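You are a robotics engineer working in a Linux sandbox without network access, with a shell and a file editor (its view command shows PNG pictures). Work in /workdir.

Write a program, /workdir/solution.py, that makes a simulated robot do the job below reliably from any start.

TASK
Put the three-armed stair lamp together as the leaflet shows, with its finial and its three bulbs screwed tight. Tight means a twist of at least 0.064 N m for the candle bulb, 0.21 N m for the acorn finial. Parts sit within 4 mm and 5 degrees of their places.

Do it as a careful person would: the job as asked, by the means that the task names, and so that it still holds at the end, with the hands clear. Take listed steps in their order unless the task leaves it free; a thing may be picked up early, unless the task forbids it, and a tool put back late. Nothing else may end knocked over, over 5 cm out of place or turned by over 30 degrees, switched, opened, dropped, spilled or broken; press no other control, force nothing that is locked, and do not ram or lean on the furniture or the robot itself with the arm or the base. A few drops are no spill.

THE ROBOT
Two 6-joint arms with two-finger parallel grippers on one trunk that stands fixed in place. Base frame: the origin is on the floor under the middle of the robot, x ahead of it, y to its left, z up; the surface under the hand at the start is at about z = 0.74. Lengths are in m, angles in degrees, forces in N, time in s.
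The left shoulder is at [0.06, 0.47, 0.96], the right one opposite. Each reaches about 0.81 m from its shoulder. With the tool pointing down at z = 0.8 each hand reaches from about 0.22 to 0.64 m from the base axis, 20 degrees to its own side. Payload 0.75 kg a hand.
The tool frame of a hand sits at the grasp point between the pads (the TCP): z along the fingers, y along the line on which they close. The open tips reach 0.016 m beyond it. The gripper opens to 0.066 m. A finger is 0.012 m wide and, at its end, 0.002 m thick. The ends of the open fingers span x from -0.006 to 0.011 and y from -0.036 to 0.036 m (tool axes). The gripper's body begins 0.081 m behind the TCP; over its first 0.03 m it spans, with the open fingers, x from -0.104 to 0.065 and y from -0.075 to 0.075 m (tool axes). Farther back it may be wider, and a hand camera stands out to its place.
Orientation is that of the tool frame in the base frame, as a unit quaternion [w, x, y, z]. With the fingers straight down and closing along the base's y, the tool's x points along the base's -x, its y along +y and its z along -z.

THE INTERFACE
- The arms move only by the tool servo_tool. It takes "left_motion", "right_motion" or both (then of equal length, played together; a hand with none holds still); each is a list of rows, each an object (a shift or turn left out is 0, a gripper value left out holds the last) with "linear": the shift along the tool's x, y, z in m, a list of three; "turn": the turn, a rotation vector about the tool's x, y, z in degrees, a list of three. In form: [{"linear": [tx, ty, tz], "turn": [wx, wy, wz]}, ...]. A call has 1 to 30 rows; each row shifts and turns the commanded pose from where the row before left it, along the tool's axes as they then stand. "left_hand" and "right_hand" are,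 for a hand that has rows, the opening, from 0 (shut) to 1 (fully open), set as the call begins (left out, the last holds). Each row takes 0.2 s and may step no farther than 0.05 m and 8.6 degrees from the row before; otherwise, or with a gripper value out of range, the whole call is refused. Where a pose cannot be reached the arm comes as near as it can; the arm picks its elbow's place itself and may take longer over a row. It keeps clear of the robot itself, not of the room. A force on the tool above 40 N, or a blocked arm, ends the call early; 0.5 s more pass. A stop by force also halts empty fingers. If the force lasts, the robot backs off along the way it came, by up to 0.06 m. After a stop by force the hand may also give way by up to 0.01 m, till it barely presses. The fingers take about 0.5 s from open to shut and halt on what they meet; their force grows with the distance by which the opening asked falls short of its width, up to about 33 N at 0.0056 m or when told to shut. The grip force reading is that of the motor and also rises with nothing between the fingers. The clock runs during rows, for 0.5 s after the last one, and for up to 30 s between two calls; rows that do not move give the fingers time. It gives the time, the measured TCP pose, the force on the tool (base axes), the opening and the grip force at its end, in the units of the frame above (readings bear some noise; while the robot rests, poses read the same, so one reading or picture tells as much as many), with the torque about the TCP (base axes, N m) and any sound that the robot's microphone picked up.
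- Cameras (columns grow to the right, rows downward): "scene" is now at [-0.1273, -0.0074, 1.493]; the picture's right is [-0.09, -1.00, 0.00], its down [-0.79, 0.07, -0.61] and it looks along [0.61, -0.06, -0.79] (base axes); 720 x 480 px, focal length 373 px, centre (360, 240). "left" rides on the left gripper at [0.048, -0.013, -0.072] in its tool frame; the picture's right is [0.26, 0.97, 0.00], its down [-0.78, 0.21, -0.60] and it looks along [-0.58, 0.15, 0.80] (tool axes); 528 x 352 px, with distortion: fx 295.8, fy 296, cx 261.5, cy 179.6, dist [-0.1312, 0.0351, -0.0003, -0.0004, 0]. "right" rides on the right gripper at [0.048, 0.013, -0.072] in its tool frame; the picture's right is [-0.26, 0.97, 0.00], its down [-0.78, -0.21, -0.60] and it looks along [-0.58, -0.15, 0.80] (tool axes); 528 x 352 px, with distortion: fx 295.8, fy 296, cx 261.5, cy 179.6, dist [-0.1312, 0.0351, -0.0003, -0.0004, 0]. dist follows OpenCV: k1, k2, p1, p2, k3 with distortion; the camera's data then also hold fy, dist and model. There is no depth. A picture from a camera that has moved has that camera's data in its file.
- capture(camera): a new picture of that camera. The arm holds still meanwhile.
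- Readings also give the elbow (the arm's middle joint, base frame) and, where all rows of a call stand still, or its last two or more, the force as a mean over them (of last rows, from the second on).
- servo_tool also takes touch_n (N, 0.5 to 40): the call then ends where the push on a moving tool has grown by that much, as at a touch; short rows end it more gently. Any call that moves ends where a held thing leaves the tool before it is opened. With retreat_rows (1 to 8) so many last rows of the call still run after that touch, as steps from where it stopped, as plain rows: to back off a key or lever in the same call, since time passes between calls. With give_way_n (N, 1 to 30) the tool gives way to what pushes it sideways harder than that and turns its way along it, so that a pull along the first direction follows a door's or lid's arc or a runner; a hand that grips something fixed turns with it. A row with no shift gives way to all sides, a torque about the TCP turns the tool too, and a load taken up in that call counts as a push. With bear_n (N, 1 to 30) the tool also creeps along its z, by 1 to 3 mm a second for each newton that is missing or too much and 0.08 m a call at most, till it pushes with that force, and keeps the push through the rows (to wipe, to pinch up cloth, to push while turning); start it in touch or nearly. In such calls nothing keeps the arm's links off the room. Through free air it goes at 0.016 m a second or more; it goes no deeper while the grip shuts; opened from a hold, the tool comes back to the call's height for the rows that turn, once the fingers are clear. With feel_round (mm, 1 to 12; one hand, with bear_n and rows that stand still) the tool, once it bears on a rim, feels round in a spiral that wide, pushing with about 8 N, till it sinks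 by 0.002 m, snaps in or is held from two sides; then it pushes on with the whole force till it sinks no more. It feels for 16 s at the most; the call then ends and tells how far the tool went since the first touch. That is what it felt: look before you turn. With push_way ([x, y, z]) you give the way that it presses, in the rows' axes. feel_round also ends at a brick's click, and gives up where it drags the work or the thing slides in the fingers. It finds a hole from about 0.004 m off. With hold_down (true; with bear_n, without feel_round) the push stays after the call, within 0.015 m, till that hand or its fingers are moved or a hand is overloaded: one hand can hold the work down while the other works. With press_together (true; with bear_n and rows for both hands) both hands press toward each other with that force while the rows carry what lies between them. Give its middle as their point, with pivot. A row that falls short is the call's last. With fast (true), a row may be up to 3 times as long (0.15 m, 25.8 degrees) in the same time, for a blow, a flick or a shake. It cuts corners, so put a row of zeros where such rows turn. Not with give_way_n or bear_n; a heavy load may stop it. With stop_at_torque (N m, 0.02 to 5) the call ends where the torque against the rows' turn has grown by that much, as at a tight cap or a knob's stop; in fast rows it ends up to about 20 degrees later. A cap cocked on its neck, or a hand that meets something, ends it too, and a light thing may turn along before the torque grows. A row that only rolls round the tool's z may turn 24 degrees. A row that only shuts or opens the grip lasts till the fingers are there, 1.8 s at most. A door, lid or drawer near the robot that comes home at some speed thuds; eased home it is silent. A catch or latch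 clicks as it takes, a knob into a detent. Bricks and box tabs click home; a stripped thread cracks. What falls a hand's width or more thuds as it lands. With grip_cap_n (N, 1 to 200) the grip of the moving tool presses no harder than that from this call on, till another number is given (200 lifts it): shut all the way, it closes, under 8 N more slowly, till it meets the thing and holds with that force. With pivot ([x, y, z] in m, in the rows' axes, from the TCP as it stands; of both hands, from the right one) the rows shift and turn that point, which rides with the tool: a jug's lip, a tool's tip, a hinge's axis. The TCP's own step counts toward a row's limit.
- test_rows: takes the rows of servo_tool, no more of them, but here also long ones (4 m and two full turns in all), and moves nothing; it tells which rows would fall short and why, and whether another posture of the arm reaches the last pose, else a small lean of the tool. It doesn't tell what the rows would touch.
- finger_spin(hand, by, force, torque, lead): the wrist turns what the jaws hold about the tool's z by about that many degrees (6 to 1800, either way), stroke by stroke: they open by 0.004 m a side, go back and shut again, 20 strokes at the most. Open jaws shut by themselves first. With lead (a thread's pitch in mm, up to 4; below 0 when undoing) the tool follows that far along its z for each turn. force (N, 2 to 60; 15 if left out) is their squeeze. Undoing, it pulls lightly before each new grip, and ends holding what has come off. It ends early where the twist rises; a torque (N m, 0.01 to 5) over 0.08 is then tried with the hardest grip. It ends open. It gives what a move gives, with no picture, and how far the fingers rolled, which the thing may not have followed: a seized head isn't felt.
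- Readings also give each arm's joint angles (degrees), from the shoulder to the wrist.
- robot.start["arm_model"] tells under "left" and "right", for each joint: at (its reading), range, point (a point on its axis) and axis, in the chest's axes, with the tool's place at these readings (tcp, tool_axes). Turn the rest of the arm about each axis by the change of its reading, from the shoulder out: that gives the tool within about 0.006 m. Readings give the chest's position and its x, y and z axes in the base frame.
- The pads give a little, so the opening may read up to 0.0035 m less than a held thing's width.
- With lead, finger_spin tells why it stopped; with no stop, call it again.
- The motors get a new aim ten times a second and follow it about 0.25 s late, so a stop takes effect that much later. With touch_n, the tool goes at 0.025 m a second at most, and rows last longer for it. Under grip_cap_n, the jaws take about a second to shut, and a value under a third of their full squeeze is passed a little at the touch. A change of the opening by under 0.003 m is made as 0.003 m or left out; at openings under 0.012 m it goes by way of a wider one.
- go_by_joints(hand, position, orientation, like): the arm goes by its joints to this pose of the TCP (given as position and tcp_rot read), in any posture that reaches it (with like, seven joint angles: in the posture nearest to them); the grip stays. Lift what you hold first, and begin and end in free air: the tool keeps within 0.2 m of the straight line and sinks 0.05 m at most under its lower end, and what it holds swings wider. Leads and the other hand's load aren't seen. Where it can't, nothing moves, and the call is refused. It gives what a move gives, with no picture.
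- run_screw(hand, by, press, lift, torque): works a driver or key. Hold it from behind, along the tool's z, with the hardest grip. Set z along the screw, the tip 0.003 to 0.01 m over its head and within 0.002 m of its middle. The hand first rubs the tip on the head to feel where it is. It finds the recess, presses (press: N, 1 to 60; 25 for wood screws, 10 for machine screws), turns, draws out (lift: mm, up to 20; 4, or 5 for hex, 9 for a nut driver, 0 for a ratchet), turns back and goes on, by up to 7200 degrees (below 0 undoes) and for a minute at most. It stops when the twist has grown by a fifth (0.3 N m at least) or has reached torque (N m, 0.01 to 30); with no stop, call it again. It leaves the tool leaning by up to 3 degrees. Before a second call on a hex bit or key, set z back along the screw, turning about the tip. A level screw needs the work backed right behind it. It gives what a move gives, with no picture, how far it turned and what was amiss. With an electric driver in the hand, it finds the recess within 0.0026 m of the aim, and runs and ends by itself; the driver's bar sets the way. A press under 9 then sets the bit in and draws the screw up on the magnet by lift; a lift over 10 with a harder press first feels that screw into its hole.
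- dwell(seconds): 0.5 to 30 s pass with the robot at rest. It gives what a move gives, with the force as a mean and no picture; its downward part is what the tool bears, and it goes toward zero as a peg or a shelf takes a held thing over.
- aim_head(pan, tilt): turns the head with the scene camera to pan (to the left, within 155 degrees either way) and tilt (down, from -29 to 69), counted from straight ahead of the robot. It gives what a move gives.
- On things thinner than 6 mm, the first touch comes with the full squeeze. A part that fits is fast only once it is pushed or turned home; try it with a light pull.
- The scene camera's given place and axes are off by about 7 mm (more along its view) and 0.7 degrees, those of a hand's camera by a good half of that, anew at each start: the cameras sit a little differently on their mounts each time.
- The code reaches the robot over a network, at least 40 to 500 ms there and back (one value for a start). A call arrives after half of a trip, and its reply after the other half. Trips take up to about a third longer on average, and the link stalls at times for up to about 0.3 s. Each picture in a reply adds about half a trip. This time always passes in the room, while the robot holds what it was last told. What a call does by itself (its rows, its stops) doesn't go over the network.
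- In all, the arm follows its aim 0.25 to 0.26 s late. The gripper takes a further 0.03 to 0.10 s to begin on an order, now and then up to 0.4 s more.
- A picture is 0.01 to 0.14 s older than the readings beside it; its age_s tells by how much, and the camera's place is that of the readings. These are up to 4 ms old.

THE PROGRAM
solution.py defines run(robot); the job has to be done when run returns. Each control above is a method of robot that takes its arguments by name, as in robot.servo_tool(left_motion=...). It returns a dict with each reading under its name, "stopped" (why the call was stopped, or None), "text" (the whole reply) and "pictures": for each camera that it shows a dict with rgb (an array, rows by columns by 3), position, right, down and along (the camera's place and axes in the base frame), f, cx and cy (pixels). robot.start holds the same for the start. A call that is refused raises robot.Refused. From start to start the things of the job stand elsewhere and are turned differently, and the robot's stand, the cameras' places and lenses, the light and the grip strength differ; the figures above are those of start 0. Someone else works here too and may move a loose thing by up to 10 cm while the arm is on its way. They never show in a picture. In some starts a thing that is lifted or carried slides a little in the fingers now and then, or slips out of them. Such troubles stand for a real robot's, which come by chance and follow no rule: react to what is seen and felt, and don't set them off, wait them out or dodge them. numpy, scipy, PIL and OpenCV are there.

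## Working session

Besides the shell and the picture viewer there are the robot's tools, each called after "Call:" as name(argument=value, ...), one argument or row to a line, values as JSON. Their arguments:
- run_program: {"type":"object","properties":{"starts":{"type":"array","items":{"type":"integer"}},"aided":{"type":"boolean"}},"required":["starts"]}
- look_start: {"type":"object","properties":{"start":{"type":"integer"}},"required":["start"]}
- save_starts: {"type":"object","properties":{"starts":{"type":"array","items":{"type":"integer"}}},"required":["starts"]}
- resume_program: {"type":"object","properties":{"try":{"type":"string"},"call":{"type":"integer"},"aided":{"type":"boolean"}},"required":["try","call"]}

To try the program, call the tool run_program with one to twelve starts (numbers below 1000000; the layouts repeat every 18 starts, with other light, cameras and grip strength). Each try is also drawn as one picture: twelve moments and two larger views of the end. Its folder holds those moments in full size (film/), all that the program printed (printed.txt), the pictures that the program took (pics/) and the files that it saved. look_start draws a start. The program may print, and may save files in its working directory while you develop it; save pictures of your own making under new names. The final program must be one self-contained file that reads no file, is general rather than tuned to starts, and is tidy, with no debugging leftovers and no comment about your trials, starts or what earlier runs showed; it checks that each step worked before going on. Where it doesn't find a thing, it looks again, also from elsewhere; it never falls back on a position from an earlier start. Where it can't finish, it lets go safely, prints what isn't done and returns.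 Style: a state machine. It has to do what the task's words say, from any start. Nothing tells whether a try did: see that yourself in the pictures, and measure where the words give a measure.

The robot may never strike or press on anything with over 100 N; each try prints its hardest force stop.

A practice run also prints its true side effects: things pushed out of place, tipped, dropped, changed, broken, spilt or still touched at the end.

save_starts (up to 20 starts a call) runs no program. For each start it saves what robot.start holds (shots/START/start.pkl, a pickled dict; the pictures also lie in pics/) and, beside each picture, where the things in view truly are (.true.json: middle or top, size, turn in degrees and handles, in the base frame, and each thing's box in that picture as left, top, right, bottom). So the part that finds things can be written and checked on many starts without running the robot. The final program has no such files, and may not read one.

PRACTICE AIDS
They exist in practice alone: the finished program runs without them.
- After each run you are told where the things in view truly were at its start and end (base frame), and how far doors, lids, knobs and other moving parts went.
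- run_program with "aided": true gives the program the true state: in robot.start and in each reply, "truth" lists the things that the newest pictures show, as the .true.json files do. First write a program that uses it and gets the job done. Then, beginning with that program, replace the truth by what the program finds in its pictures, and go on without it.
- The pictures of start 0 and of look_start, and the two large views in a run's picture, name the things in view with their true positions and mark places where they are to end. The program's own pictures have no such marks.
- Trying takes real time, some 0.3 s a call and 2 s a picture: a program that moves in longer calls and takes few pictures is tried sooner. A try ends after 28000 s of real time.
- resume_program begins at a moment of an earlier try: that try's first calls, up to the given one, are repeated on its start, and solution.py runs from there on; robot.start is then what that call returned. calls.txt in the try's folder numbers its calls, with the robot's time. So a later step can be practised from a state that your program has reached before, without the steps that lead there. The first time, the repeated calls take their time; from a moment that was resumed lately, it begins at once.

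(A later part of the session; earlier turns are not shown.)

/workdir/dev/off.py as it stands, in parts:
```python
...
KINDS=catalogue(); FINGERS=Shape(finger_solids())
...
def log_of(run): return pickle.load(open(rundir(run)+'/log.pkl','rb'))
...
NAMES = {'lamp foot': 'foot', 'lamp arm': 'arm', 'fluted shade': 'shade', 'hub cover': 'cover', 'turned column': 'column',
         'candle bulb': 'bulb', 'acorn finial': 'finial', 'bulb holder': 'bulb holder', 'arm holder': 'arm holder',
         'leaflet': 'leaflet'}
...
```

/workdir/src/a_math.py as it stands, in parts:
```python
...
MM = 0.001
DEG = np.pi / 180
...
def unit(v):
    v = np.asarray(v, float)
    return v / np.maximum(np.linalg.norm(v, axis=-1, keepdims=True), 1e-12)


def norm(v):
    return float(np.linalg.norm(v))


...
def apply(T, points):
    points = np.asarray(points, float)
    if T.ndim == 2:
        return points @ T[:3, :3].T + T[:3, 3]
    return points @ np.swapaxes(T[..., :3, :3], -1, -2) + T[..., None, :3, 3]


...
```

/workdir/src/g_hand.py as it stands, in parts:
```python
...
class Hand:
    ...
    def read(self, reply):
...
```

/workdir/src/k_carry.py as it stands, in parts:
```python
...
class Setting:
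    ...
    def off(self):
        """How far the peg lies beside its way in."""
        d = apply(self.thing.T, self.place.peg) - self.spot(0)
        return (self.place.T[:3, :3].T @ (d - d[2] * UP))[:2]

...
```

View /workdir/tmp/a.png

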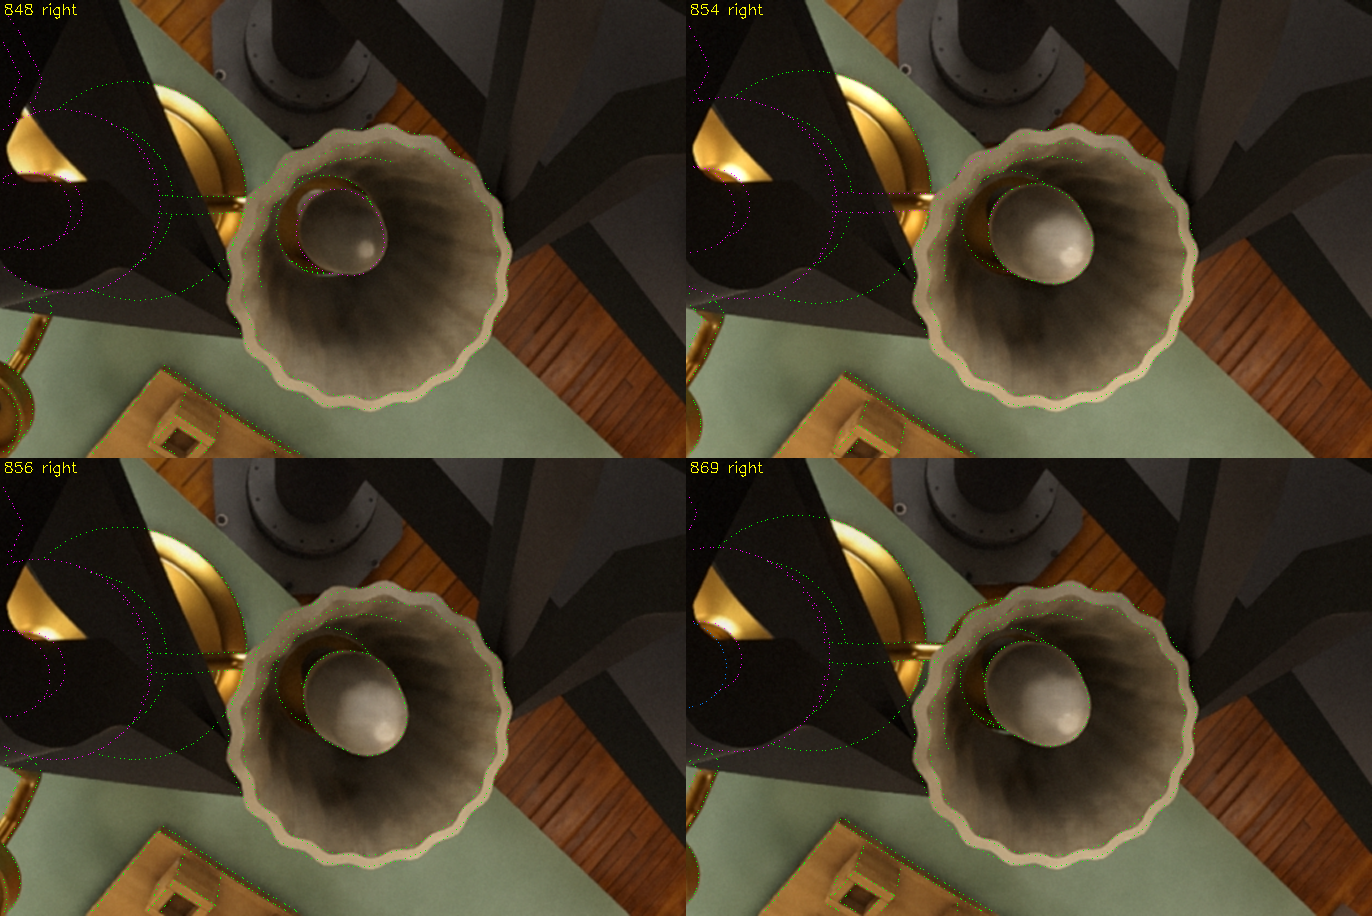

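```bash
cd /workdir && python3 dev/lg.py 027_start91 990 1085 | cut -c1-170 | grep -vE "STATE" | head -50; cat dev/e4.py | head -40
```

```text
990   seen [ 0.82 -0.34  2.52] virtual [2.17 0.33 1.84] tilt [-0.13 -0.73 -0.28] F [-0.18 -0.1  -1.  ] e 0.3
991   pressed [-0.19  0.69 -3.23] virtual [-0.08  0.02 -2.9 ] tilt [-0.36  0.33 -0.07] F [-3.24 -0.76  0.22] e 0.5
992   seen [-1.1  -0.58 -3.27] virtual [-0.   -0.11 -2.88] tilt [-0.73  0.35 -0.14] F [-3.23 -0.76  0.22] e 0.5
997 released True [-0.22 -0.29 -1.44] 0.15 [([0.274, -0.068, 0.865], 28.0, 0, [0.825, 0.906])]
998 take shade 6 right pitch -30.0 yaw 0.0 cost 0.3 [-2.22 35.34 93.3   2.42 78.59 -3.98]
1006 settled [-0.05 -0.25  0.03  0.52  0.02 -0.95]
1007 grip 57.6 58.0
1009 in hand [ 0.1   0.05  0.04  0.52  0.13 -0.81] sag [-0.07  1.23  0.24  0.05  0.07 -0.03]
1009 put shade on arm [428.76  29.45 827.98] cost 0.8 [  57.09   39.89   64.8   -14.08   46.96 -148.53]
1012   seen [ -2.2    2.37 101.26] virtual [  0.01   0.28 101.64] tilt [ 0.47 -1.11 -0.  ] F [4.2  5.75 0.71] e 0.8
1017   seen [-1.46 -1.46 20.43] virtual [ 0.4  -1.71 20.52] tilt [ 0.08  0.07 -0.06] F [-3.27 -4.97 -0.99] e 0.8
1024   hover [ 0.35 -0.11  9.53] virtual [ 0.36 -0.29  9.52] tilt [ 0.11 -0.03  0.01] F [-2.72 -3.47 -2.27] e 0.9
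1025   pressed [2.54 1.16 5.54] virtual [-0.01 -0.02  3.8 ] tilt [-0.09  0.85  0.02] F [3.47 4.83 2.89] e 1.2
1026   seen [-0.38 -0.04  5.61] virtual [-1.1  -0.78  4.02] tilt [ 0.01 -0.53 -0.01] F [3.47 4.83 2.89] e 1.2
1027   borne [ 0.89 -1.88  5.44] virtual [-1.18 -1.67  0.14] tilt [-0.02  0.01 -0.28] F [0.74 1.09 4.22] e 1.5
1028   seen [-1.07 -1.81  5.5 ] virtual [-1.31 -1.43  0.22] tilt [-0.16 -0.09 -0.33] F [0.74 1.1  4.22] e 1.5
1031   seen [-1.62 -3.45 19.17] virtual [ 0.42 -3.36 19.3 ] tilt [-0.18 -0.34 -0.49] F [ 0.34  1.14 -2.38] e 0.8
1035   seen [-1.67 -0.38 21.4 ] virtual [ 0.1  -1.01 21.63] tilt [-0.04 -0.46 -0.1 ] F [ 0.05 -1.61  0.17] e 0.7
1039   hover [ 0.04 -0.45 10.27] virtual [ 0.04 -0.65 10.26] tilt [-0.39  0.19 -0.08] F [0.91 0.14 1.6 ] e 0.6
1040   pressed [0.46 0.68 6.21] virtual [-0.14 -0.58  3.68] tilt [-0.46  0.53  0.15] F [0.01 0.25 2.81] e 1.0
1041   seen [-1.27  0.15  6.47] virtual [-0.02 -0.78  3.86] tilt [-0.42  0.12  0.07] F [0.01 0.25 2.81] e 1.0
1042   borne [ 1.22 -1.47  5.72] virtual [-1.16 -1.71  1.  ] tilt [0.05 0.07 0.03] F [2.02 0.65 4.31] e 1.6
1043   seen [-2.03 -2.45  5.79] virtual [-2.51 -2.52  1.12] tilt [ 0.15 -1.44  0.01] F [2.02 0.65 4.31] e 1.6
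1046   seen [-0.98 -3.97 17.32] virtual [ 0.95 -4.14 17.27] tilt [ 0.31 -1.27 -0.01] F [ 0.71  0.23 -2.5 ] e 0.9
1050   seen [-2.87  0.25 18.77] virtual [-1.09  0.02 19.21] tilt [ 0.2  -0.1  -0.19] F [-3.43 -4.69 -0.69] e 0.8
1057   hover [-2.16  1.6   9.05] virtual [-2.17  1.43  9.08] tilt [-0.18  0.12  0.32] F [-2.32 -4.43 -0.49] e 0.7
1058   pressed [-0.46  3.28  6.51] virtual [-1.29  0.65  3.71] tilt [-0.4   0.82  0.8 ] F [0.98 2.8  3.85] e 1.4
1059   seen [-3.06  2.63  6.32] virtual [-1.75  0.42  4.02] tilt [-0.39 -0.01  0.72] F [0.98 2.8  3.85] e 1.4
1060   borne [ 1.   -1.63  6.11] virtual [-1.15 -1.73  0.85] tilt [ 0.11  0.02 -0.12] F [-0.63 -1.23  2.68] e 1.0
1061   seen [ 0.88 -1.38  6.2 ] virtual [ 0.54 -1.19  0.9 ] tilt [ 0.33  1.43 -0.2 ] F [-0.63 -1.23  2.68] e 1.0
1064   seen [ 1.03 -2.85 21.38] virtual [ 3.12 -2.97 21.27] tilt [ 0.74  2.11 -0.51] F [ 0.42  0.73 -2.39] e 0.8
1068   seen [-1.77 -0.37 19.4 ] virtual [ 0.05 -0.55 19.48] tilt [-0.07 -0.1  -0.16] F [-2.41 -3.71 -1.17] e 0.7
1073   hover [-0.33 -0.13  8.34] virtual [-0.34 -0.29  8.34] tilt [ 0.09  0.16 -0.09] F [-4.13 -4.47 -0.49] e 0.8
1074   pressed [0.13 2.29 6.4 ] virtual [ 0.46 -0.22  3.79] tilt [-0.26  0.5   0.21] F [2.35 1.7  1.54] e 0.6
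1075   seen [-1.53  1.81  6.83] virtual [ 0.79 -0.45  4.03] tilt [0.03 0.52 0.11] F [2.35 1.7  1.54] e 0.6
1076   borne [ 1.87 -1.87  6.05] virtual [-1.18 -1.67  1.4 ] tilt [ 0.09  0.18 -0.02] F [1.92 0.57 3.61] e 1.3
1077   seen [-0.13 -1.    6.27] virtual [-1.48 -0.79  1.53] tilt [0.32 0.33 0.19] F [1.91 0.59 3.61] e 1.3
1080   seen [ 0.46  0.23 20.57] virtual [ 2.35 -0.03 20.68] tilt [0.3  1.03 0.32] F [ 0.4  -0.16 -2.9 ] e 1.0
1080 TROUBLE the shade does not find its way in
1082 put shade on arm [428.33  27.97 827.88] cost 1.31 [  57.05   40.04   64.78  -14.04   47.27 -148.14]
1084   seen [ -3.36   0.71 111.54] virtual [ -1.14  -1.1  112.01] tilt [-0.1  -0.3   0.21] F [-5.   -4.15 -1.98] e 0.9
# e4.py RUN a b KIND: believed minus true middle of a thing, and of the foot, at each hand look
exec(open('/workdir/dev/off.py').read())
run,a,b,kind=sys.argv[1],int(sys.argv[2]),int(sys.argv[3]),sys.argv[4]
L=log_of(run); sh=KINDS[kind].shape; c=(sh.point.min(0)+sh.point.max(0))/2
for n in L['notes']:
    if a<=n[1]<=b and n[0]=='look' and n[2]!='scene':
        tr=L['calls'][n[1]-1][2].get('truth',[]); hT=n[5][n[2]=='right'][0]
        i,name,T,o=min((x for x in n[4] if x[1]==kind),key=lambda x:norm(apply(x[2],c)-hT[:3,3]))
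        t=[x for x in tr if NAMES.get(x['name'])==kind and norm(x['centre']-apply(T,c))<.04]
        F=[x for x in n[4] if x[1]=='foot'][0][2]; tf=[x for x in tr if x['name']=='lamp foot']
        if not t: continue
        t=t[0]; ef=(apply(F,(0,0,.094))-tf[0]['centre'])/MM if tf else np.full(3,np.nan)
        print(n[1],'err',((apply(T,c)-t['centre'])/MM).round(1),'foot err',ef.round(1),'true rel foot',(np.array(t['centre'])-(tf[0]['centre'] if tf else 0))*1000,'tilt %.1f/%d'%(lean(T)/DEG,t['tilt']),'foot lean %.1f'%(lean(F)/DEG))
```

```bash
cd /workdir && cat > dev/e5.py <<'EOF'
# e5.py RUN a b: true shade middle minus true bulb middle / believed, at each hand look
exec(open('/workdir/dev/off.py').read())
run,a,b=sys.argv[1],int(sys.argv[2]),int(sys.argv[3])
L=log_of(run); sh=KINDS['shade'].shape; c=(sh.point.min(0)+sh.point.max(0))/2
bs=KINDS['bulb'].shape; cb=(bs.point.min(0)+bs.point.max(0))/2
lastb=None
for n in L['notes']:
    if a<=n[1]<=b and n[0]=='look' and n[2]!='scene':
        tr=L['calls'][n[1]-1][2].get('truth',[]); hT=n[5][n[2]=='right'][0]
        i,name,T,o=min((x for x in n[4] if x[1]=='shade'),key=lambda x:norm(apply(x[2],c)-hT[:3,3]))
        _,_,B,_=min((x for x in n[4] if x[1]=='bulb'),key=lambda x:norm((apply(x[2],cb)-apply(T,c))[:2]))
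        _,_,A,_=min((x for x in n[4] if x[1]=='arm'),key=lambda x:norm((x[2][:3,3]-apply(T,c))[:2]))
        t=[x for x in tr if NAMES.get(x['name'])=='shade' and norm(x['centre']-apply(T,c))<.04]
        tb=[x for x in tr if NAMES.get(x['name'])=='bulb' and norm(x['centre']-apply(B,cb))<.04]
        if tb: lastb=tb[0]
        if not t: continue
        t=t[0]
        print(n[1],'true shade',(np.array(t['centre'])/MM).round(1),'tilt',t['tilt'],'true bulb',lastb and (np.array(lastb['centre'])/MM).round(1),lastb and lastb['tilt'],'| bel shade',(apply(T,c)/MM).round(1),(T[:2,2]/DEG).round(1),'bulb',(apply(B,cb)/MM).round(1),'arm',(A[:3,3]/MM).round(1),(A[:2,2]/DEG).round(1))
EOF
python3 dev/e5.py 027_start90 845 910; echo; python3 dev/e5.py 027_start91 1010 1110; grep -n -A14 "shade'" src/d_parts.py | head -60; grep -n -B2 -A14 "def arm_solids" src/d_parts.py
```

```text
845 true shade [267. 167. 980.] tilt 1 true bulb [269. 165. 879.] 0 | bel shade [268.7 164.4 980.6] [ 0.1 -0.4] bulb [270.9 162.5 880. ] arm [271.2 162.5 856.8] [-0.  -0.2]
848 true shade [271. 167. 889.] tilt 1 true bulb [269. 165. 879.] 0 | bel shade [272.3 164.2 890. ] [0.1 0.1] bulb [270.8 162.5 880. ] arm [271.1 162.5 856.8] [-0.  -0.2]
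854 true shade [273. 168. 874.] tilt 1 true bulb [269. 165. 879.] 1 | bel shade [273.7 164.6 875.2] [0.8 0.8] bulb [270.4 162.6 880.2] arm [271.1 162.5 856.8] [-0.1 -0.2]
856 true shade [271. 167. 874.] tilt 3 true bulb [269. 165. 878.] 1 | bel shade [271.6 162.6 874.8] [-0.3  0.5] bulb [270.3 162.7 880.3] arm [271.  162.5 856.8] [-0.1 -0.2]
859 true shade [272. 169. 891.] tilt 3 true bulb [269. 165. 879.] 0 | bel shade [271.6 164.7 892.1] [-0.7  0.5] bulb [269.9 162.2 880.4] arm [270.7 161.9 856.9] [-0.1 -0.2]
863 true shade [272. 167. 887.] tilt 4 true bulb [269. 165. 879.] 0 | bel shade [271.9 163.2 888.2] [-0.4 -0.4] bulb [269.9 162.3 880.4] arm [270.7 162.1 856.9] [-0.1 -0.2]
869 true shade [272. 170. 874.] tilt 4 true bulb [269. 166. 878.] 1 | bel shade [272.5 165.4 875. ] [-1.2 -1. ] bulb [269.7 162.5 880.5] arm [270.4 162.2 856.9] [-0.1 -0.2]
871 true shade [271. 167. 874.] tilt 4 true bulb [269. 166. 878.] 1 | bel shade [270.7 163.  874.4] [-0.7  0.3] bulb [269.6 162.6 880.6] arm [270.3 162.3 856.9] [-0.1 -0.1]
874 true shade [272. 169. 890.] tilt 4 true bulb [269. 165. 879.] 0 | bel shade [271.8 164.1 890.7] [-1.1  0.7] bulb [269.5 162.6 880.6] arm [270.2 162.3 857. ] [-0.1 -0.1]
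880 true shade [271. 169. 888.] tilt 4 true bulb [269. 165. 879.] 0 | bel shade [271.4 164.2 888.4] [-0.8 -0.6] bulb [269.7 162.5 880.6] arm [270.4 162.2 857. ] [-0.1 -0.2]
886 true shade [270. 168. 874.] tilt 5 true bulb [269. 165. 878.] 1 | bel shade [269.8 163.6 874.7] [-1.1 -1.4] bulb [269.4 162.6 880.7] arm [270.1 162.2 857. ] [-0.1 -0.2]
888 true shade [271. 167. 874.] tilt 4 true bulb [269. 166. 878.] 1 | bel shade [270.4 162.6 874.5] [0.1 0.1] bulb [269.3 162.7 880.7] arm [270.  162.3 857. ] [-0.1 -0.1]
891 true shade [271. 167. 888.] tilt 4 true bulb [269. 165. 879.] 0 | bel shade [270.3 163.  889.7] [-0.8 -1.1] bulb [269.1 162.5 880.7] arm [269.8 162.1 857. ] [-0.1 -0.1]
897 true shade [270. 169. 889.] tilt 3 true bulb [269. 165. 879.] 0 | bel shade [270.6 164.4 890. ] [-0.7  0.2] bulb [269.1 162.5 880.7] arm [269.7 162.1 857. ] [-0.1 -0.1]
903 true shade [270. 169. 874.] tilt 4 true bulb [269. 165. 878.] 1 | bel shade [269.5 164.2 874.7] [-0.4  0.1] bulb [269.1 162.6 880.8] arm [269.8 162.3 857. ] [-0.1 -0.1]
905 true shade [270. 167. 873.] tilt 3 true bulb [269. 166. 878.] 1 | bel shade [269.9 162.6 874. ] [-0.4 -0.1] bulb [269.  162.7 880.8] arm [269.7 162.4 857. ] [-0.1 -0.1]
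908 true shade [269. 167. 887.] tilt 3 true bulb [269. 165. 879.] 0 | bel shade [269.4 162.6 888. ] [-0.4 -0. ] bulb [269.  162.4 880.8] arm [269.6 162.1 857. ] [-0.1 -0.1]

1012 true shade [432.  34. 969.] tilt 2 true bulb [435.  33. 879.] 0 | bel shade [427.   33.6 969.1] [0.6 2.1] bulb [429.   31.1 879.7] arm [428.8  30.4 856.9] [-0.1  1.1]
1017 true shade [433.  30. 888.] tilt 1 true bulb [435.  33. 879.] 0 | bel shade [427.3  29.2 888.3] [-0.2  1.1] bulb [429.   31.1 879.7] arm [428.8  30.4 856.9] [-0.1  1.1]
1026 true shade [434.  32. 874.] tilt 2 true bulb [435.  32. 878.] 1 | bel shade [428.7  30.8 873.5] [0.4 1.4] bulb [428.9  31.1 879.7] arm [428.8  30.4 856.9] [-0.1  1.1]
1028 true shade [433.  29. 874.] tilt 2 true bulb [435.  32. 878.] 1 | bel shade [427.9  28.7 873.4] [0.1 1. ] bulb [429.2  30.9 879.7] arm [428.8  30.4 856.9] [-0.1  1.1]
1031 true shade [433.  27. 887.] tilt 3 true bulb [435.  32. 879.] 0 | bel shade [427.4  26.3 887.1] [0.4 1.1] bulb [428.9  30.1 879.7] arm [428.6  29.6 856.9] [-0.   1.1]
1035 true shade [433.  30. 889.] tilt 2 true bulb [435.  32. 879.] 0 | bel shade [427.2  29.5 889.3] [0.4 1.3] bulb [428.9  30.1 879.7] arm [428.6  29.6 856.9] [-0.   1.1]
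1041 true shade [433.  31. 874.] tilt 1 true bulb [435.  32. 879.] 1 | bel shade [427.4  29.6 874.4] [0.1 0.7] bulb [428.9  30.1 879.7] arm [428.6  29.6 856.9] [-0.   1.1]
1043 true shade [433.  29. 874.] tilt 3 true bulb [435.  32. 878.] 1 | bel shade [427.4  27.9 873.7] [1.1 2. ] bulb [428.9  30.1 879.7] arm [428.6  29.6 856.9] [-0.   1.1]
1046 true shade [434.  27. 885.] tilt 3 true bulb [435.  31. 879.] 0 | bel shade [427.7  25.8 885.2] [0.9 2. ] bulb [428.2  29.4 879.8] arm [427.9  28.9 856.9] [-0.   1.1]
1050 true shade [431.  30. 887.] tilt 2 true bulb [435.  31. 879.] 0 | bel shade [424.9  29.5 886.7] [-0.   1.3] bulb [428.1  29.5 879.7] arm [427.8  29.  856.9] [0.  1.1]
1059 true shade [431.  33. 874.] tilt 1 true bulb [435.  32. 878.] 1 | bel shade [424.8  31.5 874.2] [0.2 0.8] bulb [428.1  29.5 879.8] arm [427.8  29.  856.9] [0.  1.1]
1061 true shade [434.  29. 874.] tilt 2 true bulb [435.  30. 878.] 1 | bel shade [427.8  27.5 874.1] [-1.4  0.6] bulb [428.1  29.5 879.7] arm [427.8  29.  856.9] [0.  1.1]
1064 true shade [434.  28. 889.] tilt 2 true bulb [435.  29. 879.] 0 | bel shade [428.   26.3 889.3] [-2.2  0.6] bulb [428.7  29.7 879.8] arm [428.4  29.2 856.9] [-0.   1.1]
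1068 true shade [433.  30. 887.] tilt 1 true bulb [435.  29. 879.] 0 | bel shade [426.4  28.9 887.4] [0.1 1.1] bulb [428.3  29.6 879.8] arm [428.   29.1 857. ] [0.  1.1]
1075 true shade [432.  32. 875.] tilt 1 true bulb [435.  30. 879.] 0 | bel shade [426.1  30.9 874.8] [-0.4  0.9] bulb [428.3  29.6 879.8] arm [428.   29.1 857. ] [0.  1.1]
1077 true shade [434.  29. 874.] tilt 1 true bulb [435.  29. 878.] 1 | bel shade [428.   27.7 874.1] [-0.4  1.1] bulb [428.9  28.6 879.7] arm [428.4  28.5 856.9] [0.1 1. ]
1080 true shade [434.  30. 888.] tilt 1 true bulb [435.  29. 879.] 0 | bel shade [428.1  28.7 888.4] [-0.9  0.7] bulb [428.9  28.6 879.7] arm [428.4  28.5 856.9] [0.1 1. ]
1084 true shade [432.  30. 980.] tilt 1 true bulb [435.  29. 879.] 0 | bel shade [425.6  29.5 979.4] [0.4 1.1] bulb [429.2  28.6 879.8] arm [428.8  28.6 856.9] [0.1 1. ]
1090 true shade [434.  30. 887.] tilt 1 true bulb [435.  29. 879.] 0 | bel shade [427.9  28.2 887.3] [-0.2  1.1] bulb [429.   28.7 879.8] arm [428.6  28.8 856.9] [0.1 1. ]
1096 true shade [435.  31. 874.] tilt 1 true bulb [435.  29. 879.] 0 | bel shade [428.7  29.5 873.8] [-0.1  1. ] bulb [428.9  28.4 880. ] arm [428.5  28.5 856.9] [0.1 1. ]
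1098 true shade [434.  28. 867.] tilt 2 true bulb [435.  29. 879.] 0 | bel shade [426.9  27.3 867.1] [-0.1 -0.6] bulb [428.8  28.2 880.1] arm [428.4  28.4 857. ] [0.1 1. ]
1100 true shade [433.  28. 867.] tilt 2 true bulb [435.  29. 879.] 0 | bel shade [426.1  27.3 867.1] [ 0.6 -0.2] bulb [428.8  28.1 880.2] arm [428.4  28.3 857. ] [0.1 1. ]
1105 true shade [435.  30. 865.] tilt 0 true bulb [435.  29. 879.] 0 | bel shade [428.5  27.9 867.1] [0.6 0.2] bulb [428.8  28.1 880.2] arm [428.4  28.3 857. ] [0.1 1. ]
131:        if self.name in ('arm', 'shade'):
132-            self.mark = np.array([-88, 0, -35] if self.name == 'arm' else [0, 0, 40]) * MM
133-        if self.name == 'leaflet':
134-            border = [(y, 0.0) for y in np.linspace(-0.2, 0.2, 14)]
135-            border += [(y, z) for y in (-0.21, 0.21) for z in np.linspace(0.02, 0.24, 8)]
136-            sheet = np.array([(0.568 * z, y, z) for y, z in border])
137-            inward = unit(np.array([(0.568 * (z == 0), -y * (z > 0), z == 0) for y, z in border]))
138-            self.probes = np.vstack([sheet + k * MM * inward for k in (6, 14, -6, -14)])
139-            self.probe_material, self.probe_weight = WHITE, np.repeat([1, 1, -1, -1], len(sheet)) / len(self.probes)
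140-            self.mark = self.probes.mean(0)
141-
142-    def yaws(self, rest):
143-        """The turns about the upright in which a rest looks different."""
144-        if self.is_round and lean(rest) < 1 * DEG:
145-            return [0.0]
--
168:        Kind('shade', shade_solids(), 3, ups=(UP, nearly_side), holds=[(66, 4, 58, 0, 45), (45, 4, 58, 30, 60)],
169-             squeeze=16, roughness=0.8),
170-        Kind('arm', arm_solids(), 3, ups=(UP, *fallen), holds=[(-10, 7, 21.2, 0, 75)], is_round=False),
171-        Kind('cover', cover_solids(), 1, holds=[(23, 9.5, 25, 0, 45)]),
172-        Kind('bulb', bulb_solids(), 3, ups=(nearly_side,), holds=[(36, 9, 27, 0, 135)], squeeze=16,
173-             torque=0.064, lead=2.54, thread=7.6),
174-        Kind('column', column_solids(), 1, ups=(UP, side), holds=[(48, 2, 27, 0, 30), (34, 9, 25, 30, 135)]),
175-        Kind('finial', finial_solids(), 1, ups=(side, UP, (-0.84, 0, -0.54)), holds=[(18, 9, 28.6, 0, 135)],
176-             torque=0.21, lead=1.25, thread=8.0)]
177-    return {kind.name: kind for kind in kinds}
20-
21-
22:def arm_solids():
23-    """The origin is the middle of the socket's top; the square block lies toward -x."""
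24-    bend = [(-82.3, -35.4), (-60.5, -35.4), (-42, -58.6), (-16.3, -59.8), (-1.1, -51.7), (0, -39.5)]
25-    return [Block((-96, -80.3), (-7.8, 7.8), (-50.7, -29.9), BRASS), *tube(bend, 4.1, BRASS),
26-            Lathe([(0, -39.5), (5, -39.5), (10.6, -31.5), (26.8, -30), (26.8, -21.3), (25, -21.3), (25, -29),
27-                   (0, -29)], BRASS),
28-            Lathe([(0, -30), (10.6, -30), (10.6, 0), (6.3, 0), (6.3, -15), (0, -15)], WHITE)]
29-
30-
31-def cover_solids():
32-    return [Lathe([(4.3, 0), (39, 0), (39, 4.5), (30, 7.1), (12.4, 15), (12.7, 24.3), (10.9, 28), (4.3, 28)], BRASS,
33-                  sides=64)]
34-
35-
36-def column_solids():
```

```bash
cd /workdir && cat dev/steps.py; python3 dev/steps.py '027*' shade | cut -c1-200; sed -n 36,62p src/d_parts.py
```

```text
# steps.py RUN... KIND : heights while setting a kind of part in
import sys,pickle,glob,re
kind=sys.argv[-1]
for run in sys.argv[1:-1]:
  for d in sorted(glob.glob(f'/workdir/runs/{run}')):
    L=pickle.load(open(d+'/log.pkl','rb')); on=False; out=[]
    for n in L['notes']:
        if n[0]!='say': continue
        s=n[2].strip()
        if s.startswith('put '): on=s.startswith(f'put {kind} on') and 'None' not in s and 'holder' not in s; out.append(f'\n   {n[1]}:') if on else None
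        m=re.match(r'(hover|pressed|wiggled|borne) \[\s*(\S+)\s+(\S+)\s+([-\d.]+)',s)
        if on and m: out.append({'hover':'h','pressed':'','wiggled':'w','borne':'b'}[m[1]]+f'{float(m[4]):.0f}')
        if on and s.startswith('TROUBLE'): out.append('!!'+s[8:40])
        if on and s.startswith('released'): out.append('R'); on=False
    print(d[-11:],' '.join(out))
27_start100 
   871: h10 2 -3 R 
   907: h10 6 b3 -2 R 
   975: h10 6 b1 -2 R
27_start101 
   883: h9 6 b5 h11 6 b6 h10 5 b5 h10 7 b2 -2 R 
   970: h10 5 b3 -2 R 
   1039: h9 4 -2 R
27_start102 
   821: h10 7 b3 -2 R 
   854: h10 6 b6 h9 6 b5 h9 5 b-1 -2 R 
   955: h10 2 -2 R
027_start90 
   838: h10 7 b6 h10 6 b6 h10 6 b6 h10 6 b5 !!the shade does not find its way  
   910: !!no free way for the right hand 
   950: h9 6 b0 -2 R 
   992: h10 4 -1 R 
   1023: h12 6 b-2 -2 R
027_start91 
   906: h10 8 b7 h9 8 b2 1 R 
   960: h10 5 b5 h9 5 b2 -3 R 
   1009: h10 6 b5 h10 6 b6 h9 7 b6 h8 6 b6 !!the shade does not find its way  
   1082: h10 6 b-1 -1 R
027_start92 
027_start93 
   851: h9 7 b5 h10 6 b-1 -2 R 
   907: h10 4 -2 R 
   947: h10 6 b0 -2 R
027_start94 
   851: h10 6 b4 -3 R 
   898: h12 6 b-3 -2 R 
   975: h10 5 -2 R
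027_start95 
   791: !!the right arm did not get where  
   814: h10 6 b-1 -1 R 
   855: h10 5 -1 R 
   919: h9 6 b3 -2 R
027_start96 
   849: h10 3 -2 R 
   880: h9 7 b-0 -2 R 
   945: h10 8 b5 h10 6 b6 h10 5 b3 -2 R
027_start97 
   812: !!the left arm did not get where i 
   836: h10 6 b-1 -1 R 
   873: h9 7 b1 -2 R 
   945: h10 3 -2 R
027_start98 
   848: h10 3 -3 R 
   881: h10 6 b5 h9 4 -2 R 
   973: h10 3 -2 R
def column_solids():
    return [Lathe([(4.3, 0), (13.9, 0), (13.9, 3.4), (9.5, 10.4), (12.6, 34), (8.5, 50.6), (13, 55.7), (13.8, 60),
                   (4.3, 60)], BROWN)]


def finial_solids():
    return [Lathe([(0, 14), (4.3, 14), (4.3, 0), (9.7, 0), (9.7, 3.8), (6.6, 5.8), (13.3, 10.1), (14.4, 17.5),
                   (12.9, 26.1), (8, 33.7), (0, 38)], BRASS)]


def bulb_solids():
    return [Lathe([(0, 0), (3.5, 0), (5.4, 1.6), (5.4, 14.6), (0, 14.6)], STEEL),
            Lathe([(0, 13.6), (7.9, 13.6), (12.3, 23.3), (13.5, 35.7), (12.9, 43.7), (8.8, 60.4), (2, 71.6), (0, 74)],
                  WHITE)]


def shade_solids():
    outside = [(22.8, 0), (23.3, 10), (27.5, 22.4), (29, 34.2), (28.6, 53.2), (27.2, 64.9), (29.5, 80)]
    return [Lathe(outside + [(r - 2.7, z) for r, z in outside[::-1]], WHITE)]


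def bulb_holder_solids():
    return [Block((-100, 100), (-22, 22), (0, 20), WOOD)] + [Bore(6.5, 5, 20, WOOD, T) for T in BULB_HOLES]


def arm_holder_solids():
    solids = [Block((-118, 118), (-69, 69), (0, 6.7), WOOD)]
```

```bash
cd /workdir && cat > dev/e6.py <<'EOF'
# e6.py 'RUN*': shade entries: true relative position at the look after the first press, vs. outcome
exec(open('/workdir/dev/off.py').read())
import glob,re
sh=KINDS['shade'].shape; c=(sh.point.min(0)+sh.point.max(0))/2
bs=KINDS['bulb'].shape; cb=(bs.point.min(0)+bs.point.max(0))/2
rows=[]
for d in sorted(glob.glob('/workdir/runs/'+sys.argv[1])):
    L=log_of(d.split('/')[-1]); on=False; state=0
    looks={n[1]:n for n in L['notes'] if n[0]=='look' and n[2]!='scene'}
    says=[(n[1],n[2].strip()) for n in L['notes'] if n[0]=='say']
    for k,(call,s) in enumerate(says):
        if s.startswith('put '): on=s.startswith('put shade on arm'); first=True
        if on and first and s.startswith('hover'):
            first=False
            pre=max(x for x in looks if x<=call); n=looks[pre]
            h=float(re.match(r'pressed \[\s*(\S+)\s+(\S+)\s+([-\d.]+)',says[k+1][1])[3]) if says[k+1][1].startswith('pressed') else np.nan
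            tr=L['calls'][pre-1][2].get('truth',[]); hT=n[5][n[2]=='right'][0]
            _,_,T,o=min((x for x in n[4] if x[1]=='shade'),key=lambda x:norm(apply(x[2],c)-hT[:3,3]))
            _,_,A,_=min((x for x in n[4] if x[1]=='arm'),key=lambda x:norm((x[2][:3,3]-apply(T,c))[:2]))
            t=[x for x in tr if NAMES.get(x['name'])=='shade' and norm(x['centre']-apply(T,c))<.04]
            tb=[x for x in tr if NAMES.get(x['name'])=='bulb' and norm((x['centre']-A[:3,3])[:2])<.04]
            if not t or not tb: continue
            err=((apply(T,c)-A[:3,3])-(np.array(t[0]['centre'])-tb[0]['centre']))[:2]/MM
            y=unit(hT[:2,1]); x=np.array([y[1],-y[0]]); x=x*np.sign(x@hT[:2,0]+1e-9)
            R=np.array([x,y*(1 if n[2]=='left' else -1)])
            pitch=np.degrees(np.arcsin(hT[2,0]))
            print(d[-8:],pre,n[2][0],'pitch %4.0f'%pitch,'err(bel-true)',(R@err).round(1),'bel tilt',(R@T[:2,2]/DEG).round(1),'arm tilt',(R@A[:2,2]/DEG).round(1),'true tilt',t[0]['tilt'],'pressed',h)
            rows.append(np.r_[R@err,R@T[:2,2]/DEG,h])
rows=np.array(rows); print(rows.mean(0).round(2),rows.std(0).round(2))
print(t[0])
EOF
python3 dev/e6.py '027*'
```

```text
start100 879 r pitch   22 err(bel-true) [ 2.6 -0. ] bel tilt [-0.8 -0.1] arm tilt [-0.1 -0.1] true tilt 1 pressed 2.4
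start100 917 l pitch   22 err(bel-true) [ 1.2 -1.5] bel tilt [-0.1  0.4] arm tilt [-0.1 -0.1] true tilt 0 pressed 6.24
start100 987 l pitch   30 err(bel-true) [ 1.  -1.6] bel tilt [-0.3  0.4] arm tilt [-0.7  0.2] true tilt 0 pressed 5.96
start101 893 r pitch   22 err(bel-true) [ 0.4 -0.3] bel tilt [0.2 0.2] arm tilt [0.2 0.2] true tilt 0 pressed 6.14
start101 978 r pitch   16 err(bel-true) [ 0.3 -0.5] bel tilt [-0.5 -0.4] arm tilt [-0.5 -0.4] true tilt 1 pressed 5.2
start101 1046 l pitch   15 err(bel-true) [ 0.3 -0.4] bel tilt [-0.1 -0.3] arm tilt [-0.  -0.3] true tilt 0 pressed 3.82
start102 829 r pitch   -7 err(bel-true) [ 0.5 -1.2] bel tilt [ 0.7 -1. ] arm tilt [ 0.7 -0.7] true tilt 1 pressed 6.61
start102 863 r pitch   30 err(bel-true) [0.8 0.7] bel tilt [ 0.1 -0.4] arm tilt [ 0.2 -0. ] true tilt 0 pressed 6.04
start102 964 l pitch   -7 err(bel-true) [1.  0.1] bel tilt [-0.4  0.4] arm tilt [-0.4  0.3] true tilt 1 pressed 2.46
_start90 848 r pitch   45 err(bel-true) [-0.7  0.4] bel tilt [ 0.1 -0.1] arm tilt [-0.2 -0.1] true tilt 1 pressed 6.64
_start90 962 r pitch   46 err(bel-true) [0.9 1.4] bel tilt [-0.3  0. ] arm tilt [-0.2 -0. ] true tilt 1 pressed 6.05
_start90 998 r pitch   30 err(bel-true) [-0.6  0.3] bel tilt [0.1 0.1] arm tilt [-0.  0.] true tilt 0 pressed 4.18
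_start90 1031 r pitch   52 err(bel-true) [0.4 0.9] bel tilt [ 0.2 -0.3] arm tilt [ 0.5 -0.2] true tilt 1 pressed 5.63
_start91 917 r pitch   29 err(bel-true) [-2.1  2.8] bel tilt [0.5 0.2] arm tilt [ 0.4 -0.2] true tilt 1 pressed 8.24
_start91 967 r pitch   15 err(bel-true) [-0.8  0.4] bel tilt [-0.5  0.7] arm tilt [-0.5  0.3] true tilt 1 pressed 4.85
_start91 1017 r pitch   30 err(bel-true) [1.3 1.2] bel tilt [0.5 1.1] arm tilt [0.5 1. ] true tilt 1 pressed 5.54
_start91 1090 r pitch   29 err(bel-true) [-0.5 -1.5] bel tilt [0.4 1. ] arm tilt [0.6 0.8] true tilt 1 pressed 5.88
_start93 860 r pitch   32 err(bel-true) [2.5 0.4] bel tilt [-1.   0.1] arm tilt [-0.7  0. ] true tilt 1 pressed 7.46
_start93 914 r pitch    8 err(bel-true) [-0.6 -0.3] bel tilt [0.2 0.3] arm tilt [0.2 0.3] true tilt 0 pressed 4.21
_start93 960 l pitch   44 err(bel-true) [-0.  2.] bel tilt [0.1 0. ] arm tilt [-0.2  0.3] true tilt 0 pressed 5.92
_start94 864 r pitch   30 err(bel-true) [0.6 0.1] bel tilt [-0.   0.3] arm tilt [ 0.3 -0. ] true tilt 0 pressed 6.28
_start94 911 r pitch   51 err(bel-true) [ 0.7 -1.1] bel tilt [0.3 0.2] arm tilt [0.6 0. ] true tilt 1 pressed 5.82
_start94 984 l pitch   22 err(bel-true) [0.3 1.1] bel tilt [-0.1  0.5] arm tilt [-0.2  0. ] true tilt 0 pressed 4.59
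_start95 823 r pitch   45 err(bel-true) [0.1 0.7] bel tilt [ 0.7 -0.1] arm tilt [0.6 0.3] true tilt 1 pressed 5.53
_start95 864 r pitch   23 err(bel-true) [-1.4 -0.5] bel tilt [-0.3 -0.2] arm tilt [-0.1 -0. ] true tilt 0 pressed 5.36
_start95 929 l pitch   22 err(bel-true) [-0.5  0.1] bel tilt [ 0.4 -0. ] arm tilt [ 0.2 -0.2] true tilt 0 pressed 6.29
_start96 856 r pitch   -7 err(bel-true) [0.8 0.8] bel tilt [-0.3  0.4] arm tilt [-0.3  0.4] true tilt 0 pressed 3.4
_start96 887 r pitch   37 err(bel-true) [ 1.9 -0.9] bel tilt [0.3 0.2] arm tilt [ 0.2 -0.1] true tilt 0 pressed 6.59
_start96 954 l pitch   23 err(bel-true) [ 0.8 -1.1] bel tilt [-0.3  0.2] arm tilt [-0.2 -0.2] true tilt 0 pressed 7.69
_start97 844 r pitch   46 err(bel-true) [-0.9  1.5] bel tilt [-1.1 -0.5] arm tilt [-0.7 -0.8] true tilt 1 pressed 6.18
_start97 885 r pitch   52 err(bel-true) [-0.8 -0.7] bel tilt [0.1 0.2] arm tilt [0.5 0.4] true tilt 1 pressed 7.15
_start97 954 l pitch   14 err(bel-true) [0.  0.4] bel tilt [-1.  -0.4] arm tilt [-0.1 -0.2] true tilt 1 pressed 3.25
_start98 855 r pitch   -8 err(bel-true) [ 0.8 -0.2] bel tilt [-0.1 -0.5] arm tilt [-0.1 -0.4] true tilt 0 pressed 3.45
_start98 889 r pitch   45 err(bel-true) [0.2 0.6] bel tilt [ 0.4 -0.5] arm tilt [ 0.4 -0.5] true tilt 1 pressed 5.83
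_start98 981 l pitch   15 err(bel-true) [0.1 0.5] bel tilt [-0.2  0.3] arm tilt [0.2 0.3] true tilt 0 pressed 2.69
[ 0.31  0.13 -0.06  0.07  5.42] [0.98 1.   0.45 0.42 1.46]
{'name': 'fluted shade', 'centre': [0.29, 0.211, 0.887], 'size': [0.06, 0.057, 0.08], 'yaw': -55.0, 'tilt': 0, 'foot_top_z': [0.847, 0.927]}
```

```bash
cd /workdir && for s in 90 91 93 94 95 96 97 98 100 101 102; do echo "== $s"; python3 dev/brief.py 027_start$s | grep '!!' | cut -c1-330; done
```

```text
== 90
113 foot 3 l p30 y315 c0.35 !!130 the left hand was stopped: stopped in row 9 (left hand): the h
329 cover 10 l p0 y345 c0.16 !!336 the cover is not where it was
822 shade 6 r p-45 y345 c0.69 ->arm(271,163) c1.01 !!908 the shade does not find its way in ->arm(270,162) c1.39 !!910 no free way for the right hand ->None(450,-445) c0.93 !!912 no free way for the right hand ->None(450,-445) c1.11 relT  lean 0/0
== 91
255 arm 7 l p-52 y270 c0.16 ->None(572,344) c0.04 !!269 the arm does not show in the fingers as it should ->None(572,344) c0.08 relT  lean 56/?
286 arm 7 l p20 y180 c5.68 !!290 the arm is not where it was
998 shade 6 r p-30 y0 c0.3 ->arm(429,29) c0.8 !!1080 the shade does not find its way in ->arm(428,28) c1.31 relT [-0.24 -0.02 -0.94] lean 1/0
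== 93
612 bulb 12 r p52 y0 c0.84 ->arm(340,-20) c6.27 relT [-2.31 -4.55 12.05] lean 2/0 !!647 the bulb does not sit in its place
== 94
114 foot 3 l p30 y345 c0.36 !!135 the left hand was stopped: stopped in row 4 (left hand): the h
== 95
195 arm 8 l p20 y180 c0.98 ->foot(229,184) c2.33 !!205 no free way for the left hand ->foot(229,184) c3.09 relT [-2.14 0.35 15.83] lean 3/2
777 shade 4 r p-45 y45 c0.67 ->arm(228,188) c0.95 !!792 the right arm did not get where it was sent: stopped (right ha
== 96
== 97
57 cover 10 r p38 y45 c0.63 !!63 the cover is not where it was
71 cover 10 l p0 y315 c0.02 !!79 the left hand was stopped: stopped in row 6 (left hand): the h
801 shade 5 l p-45 y105 c1.2 ->arm(394,327) c0.73 !!813 the left arm did not get where it was sent: stopped (left hand
== 98
297 cover 10 l p-15 y30 c0.14 ->foot(319,109) c0.3 !!322 servo_tool was refused: row 1 steps farther than a row can; no ->foot(319,109) c0.6 relT [-0.05 0.69 1.41] lean 0/0
919 shade 5 r p30 y270 c0.32 !!925 the shade is not where it was
== 100
117 foot 3 l p30 y315 c0.41 !!130 the left hand was stopped: stopped in row 8 (left hand): the h
138 foot 3 l p-30 y120 c0.65 !!152 the left hand was stopped: stopped in row 7 (left hand): the h
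== 101
419 column 14 r p30 y45 c0.42 !!436 the column does not show in the fingers as it should ->foot(330,79) c1.17 relT [0.19 0.71 1.54] lean 0/0
== 102
```

```bash
cd /workdir && python3 dev/lg.py 027_start93 612 680 | cut -c1-190 | grep -v STATE; echo; python3 dev/lg.py 027_start90 329 345 -f | grep -E "cover|TROUBLE" | cut -c1-170;  python3 dev/lg.py 027_start92 803 818 -f | grep -E "cover|TROUBLE" | cut -c1-170; python3 dev/lg.py 027_start98 919 935 -f | grep -E "shade|TROUBLE" | cut -c1-170
```

```text
612 take bulb 12 right pitch 52.5 yaw 0.0 cost 0.84 [ 27.25  36.98 106.19  -8.23  72.41  -7.16]
618 revise bulb 1.06 1.06 1.0
621 settled [ 0.01  0.05  0.   -1.05 -0.25  0.12]
622 grip 25.3 27.0
624 in hand [ 0.44  0.9  -0.02 -1.71  0.23  0.31] sag [ 0.09  1.05  0.37  0.1  -0.15 -0.13]
624 put bulb on arm [339.68 -20.06 841.28] cost 6.27 [ 75.42  39.96  79.3  -56.31  72.51 114.87]
627   seen [-1.82 -2.65 38.49] virtual [-2.42 -4.14 38.17] tilt [ 0.12 -1.1   0.27] F [ 3.6  -2.18  0.01] e 0.9
629   seen [-0.91  0.69 27.17] virtual [-1.39 -0.33 27.  ] tilt [ 0.05 -0.23 -0.06] F [0.2  0.47 1.41] e 0.7
635   hover [-0.6   0.87 17.48] virtual [-0.25 -0.22 16.  ] tilt [-0.09 -0.7  -0.3 ] F [-4.42  1.73  5.85] e 2.7
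636   pressed [-0.31  2.29 17.28] virtual [-0.17 -0.11 10.  ] tilt [ 0.44 -1.26  0.22] F [-1.48 -0.28 10.17] e 3.3
637   seen [-0.36  2.81 17.56] virtual [-0.5  -0.2  10.31] tilt [ 0.48 -0.23  0.29] F [-1.48 -0.27 10.17] e 3.3
638   borne [-0.96 -4.69 10.87] virtual [ 0.66 -1.22 13.15] tilt [-0.46  0.87  0.08] F [-1.98  1.05 -4.12] e 1.2
639   seen [-1.12 -3.48 10.51] virtual [ 0.39 -0.31 12.47] tilt [0.37 1.66 0.39] F [-2.01  1.03 -4.11] e 1.2
640   pressed [-1.59 -1.46  8.73] virtual [-0.05  0.    4.65] tilt [2.28 0.8  1.2 ] F [-2.42 -0.87  7.16] e 2.3
641   pressed [-1.67 -1.29  8.64] virtual [-0.06 -0.03  4.6 ] tilt [2.59 0.73 1.  ] F [-3.39 -0.13  6.96] e 2.5
642   seen [-0.87 -1.56  8.95] virtual [ 0.42 -0.82  4.96] tilt [1.5  2.09 0.89] F [-3.4  -0.12  6.95] e 2.5
647 released True [-2.31 -4.55 12.05] 2.49 [([0.336, -0.021, 0.887], 156.0, 0, [0.849, 0.924])]
647 TROUBLE the bulb does not sit in its place
648 take bulb 12 left pitch 7.5 yaw 330.0 cost 0.19 [63.64 42.64 56.29 -6.27 74.86 20.52]
659 settled [ 0.02 -0.16 -0.16  0.35 -0.29 -0.31]
660 grip 25.0 27.0
662 in hand [-1.85 -3.03 -0.13  6.05 -3.13 -1.5 ] sag [ 0.15  1.16  1.12  0.12 -0.25  0.11]
662 put bulb on arm [426.19 147.82 842.72] cost 0.19 [44.91 30.57 79.36 -6.52 68.41 92.37]
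665   seen [ 1.92 -1.68 42.53] virtual [ 1.85 -2.48 42.23] tilt [-2.03  0.75  0.06] F [ 1.92 -4.79 -0.02] e 0.7
667   seen [-0.42  1.24 23.84] virtual [-0.24  1.01 23.26] tilt [ 0.14 -0.14 -0.02] F [-0.88  4.37 -0.58] e 0.7
671   hover [-0.03  0.57 14.84] virtual [ 0.02  0.52 14.84] tilt [ 0.11  0.04 -0.06] F [-0.66 -1.59  0.3 ] e 0.5
672   pressed [-0.19  0.23  9.4 ] virtual [-0.01 -0.03 10.05] tilt [-0.25  0.31 -0.14] F [-1.29 -2.02  0.8 ] e 0.9
673   seen [-0.14  0.34  9.73] virtual [-0.12 -0.24 10.13] tilt [-0.37 -0.33 -0.11] F [-1.29 -2.03  0.79] e 0.9
674   pressed [ 0.86 -0.49  6.34] virtual [-0.02 -0.01  4.6 ] tilt [-0.66 -0.24 -0.21] F [ 0.73 -1.68  5.99] e 1.7
675   seen [-0.36 -0.52  6.79] virtual [-1.4  -0.12  4.65] tilt [ 0.56  1.25 -0.05] F [ 0.71 -1.69  5.99] e 1.7
680 released True [-0.99 -0.35  7.59] 0.77 [([0.426, 0.145, 0.887], -116.0, 0, [0.849, 0.924])]

329 take cover 10 left pitch 0.0 yaw 345.0 cost 0.16 [ 26.98  21.18 124.27  -3.93  34.83  27.81]
334   fit cover#10 s0.89 n260 [-0.1  0.1 -0.  -1.9 20.4  0.9] sig [ 0.2  0.3 20.2  0.4  0.4  0.4]
336   fit cover#10 s0.09 n282 [ 0.9  3.8  0.  -2.8 10.8  4.3] sig [ 0.5  0.5 21.   0.5  0.5  0.9]
336 TROUBLE the cover is not where it was
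336 STATE recover
342 find cover 10 0.89 [354.77 404.44 754.17]
344 find cover 10 0.97 [354.89 404.57 753.8 ]
344 take cover 10 left pitch -15.0 yaw 300.0 cost 0.17 [ 20.38  23.03 122.79 -17.24  46.65 -28.42]
803 take cover 10 left pitch 0.0 yaw 345.0 cost 0.0 [ 14.06  15.   136.24  -2.7   27.87  -2.79]
808   fit cover#10 s0.87 n271 [ 0.1  0.2 -0.   0.2  0.6  0.4] sig [ 0.1  0.1 20.   0.3  0.3  0.3]
810   fit cover#10 s0.01 n279 [ 0.   0.  -0.  -0.1  0.2  0. ] sig [ 0.1  0.1 20.   0.3  0.3  0.3]
810 TROUBLE the cover is not where it was
810 STATE recover
816 find cover 10 0.78 [298.82 483.37 754.05]
818 find cover 10 0.92 [299.   483.19 754.01]
818 take cover 10 left pitch -22.5 yaw 30.0 cost 0.24 [ -8.54  21.66 128.84   7.17  50.29  11.66]
919   fit shade#4 s0.89 n63 [-0.1  1.4  0.  -0.2 -0.7  0.8] sig [ 1.2  1.1 20.2  1.   1.   1.3]
919   fit shade#6 s0.86 n26 [-0.1  0.1  0.   0.1 -0.3  0.1] sig [ 1.2  1.1 20.2  1.   1.1  1.3]
919 take shade 5 right pitch 30.0 yaw 270.0 cost 0.32 [13.06 51.86 65.37  3.95 33.74 -3.19]
925   fit shade#5 s0.02 n323 [ 0.1 -0.  -0.   0.4  0.   0.4] sig [ 0.6  0.7 20.2  1.3  1.2  1.5]
925 TROUBLE the shade is not where it was
929 find shade 5 0.29 [ 624.05 -372.52  769.25]
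929 find shade 5 0.74 [ 611.84 -379.94  780.37]
931 find shade 5 0.94 [ 611.75 -379.92  780.32]
931 take shade 5 right pitch 0.0 yaw 315.0 cost 0.28 [ 7.61 53.29 52.61  3.13 75.1  52.63]
935   fit shade#5 s0.71 n390 [-0.1 -0.  -0.   0.7 -0.1  0.5] sig [ 0.2  0.3 20.   2.1  1.6  1.1]
```

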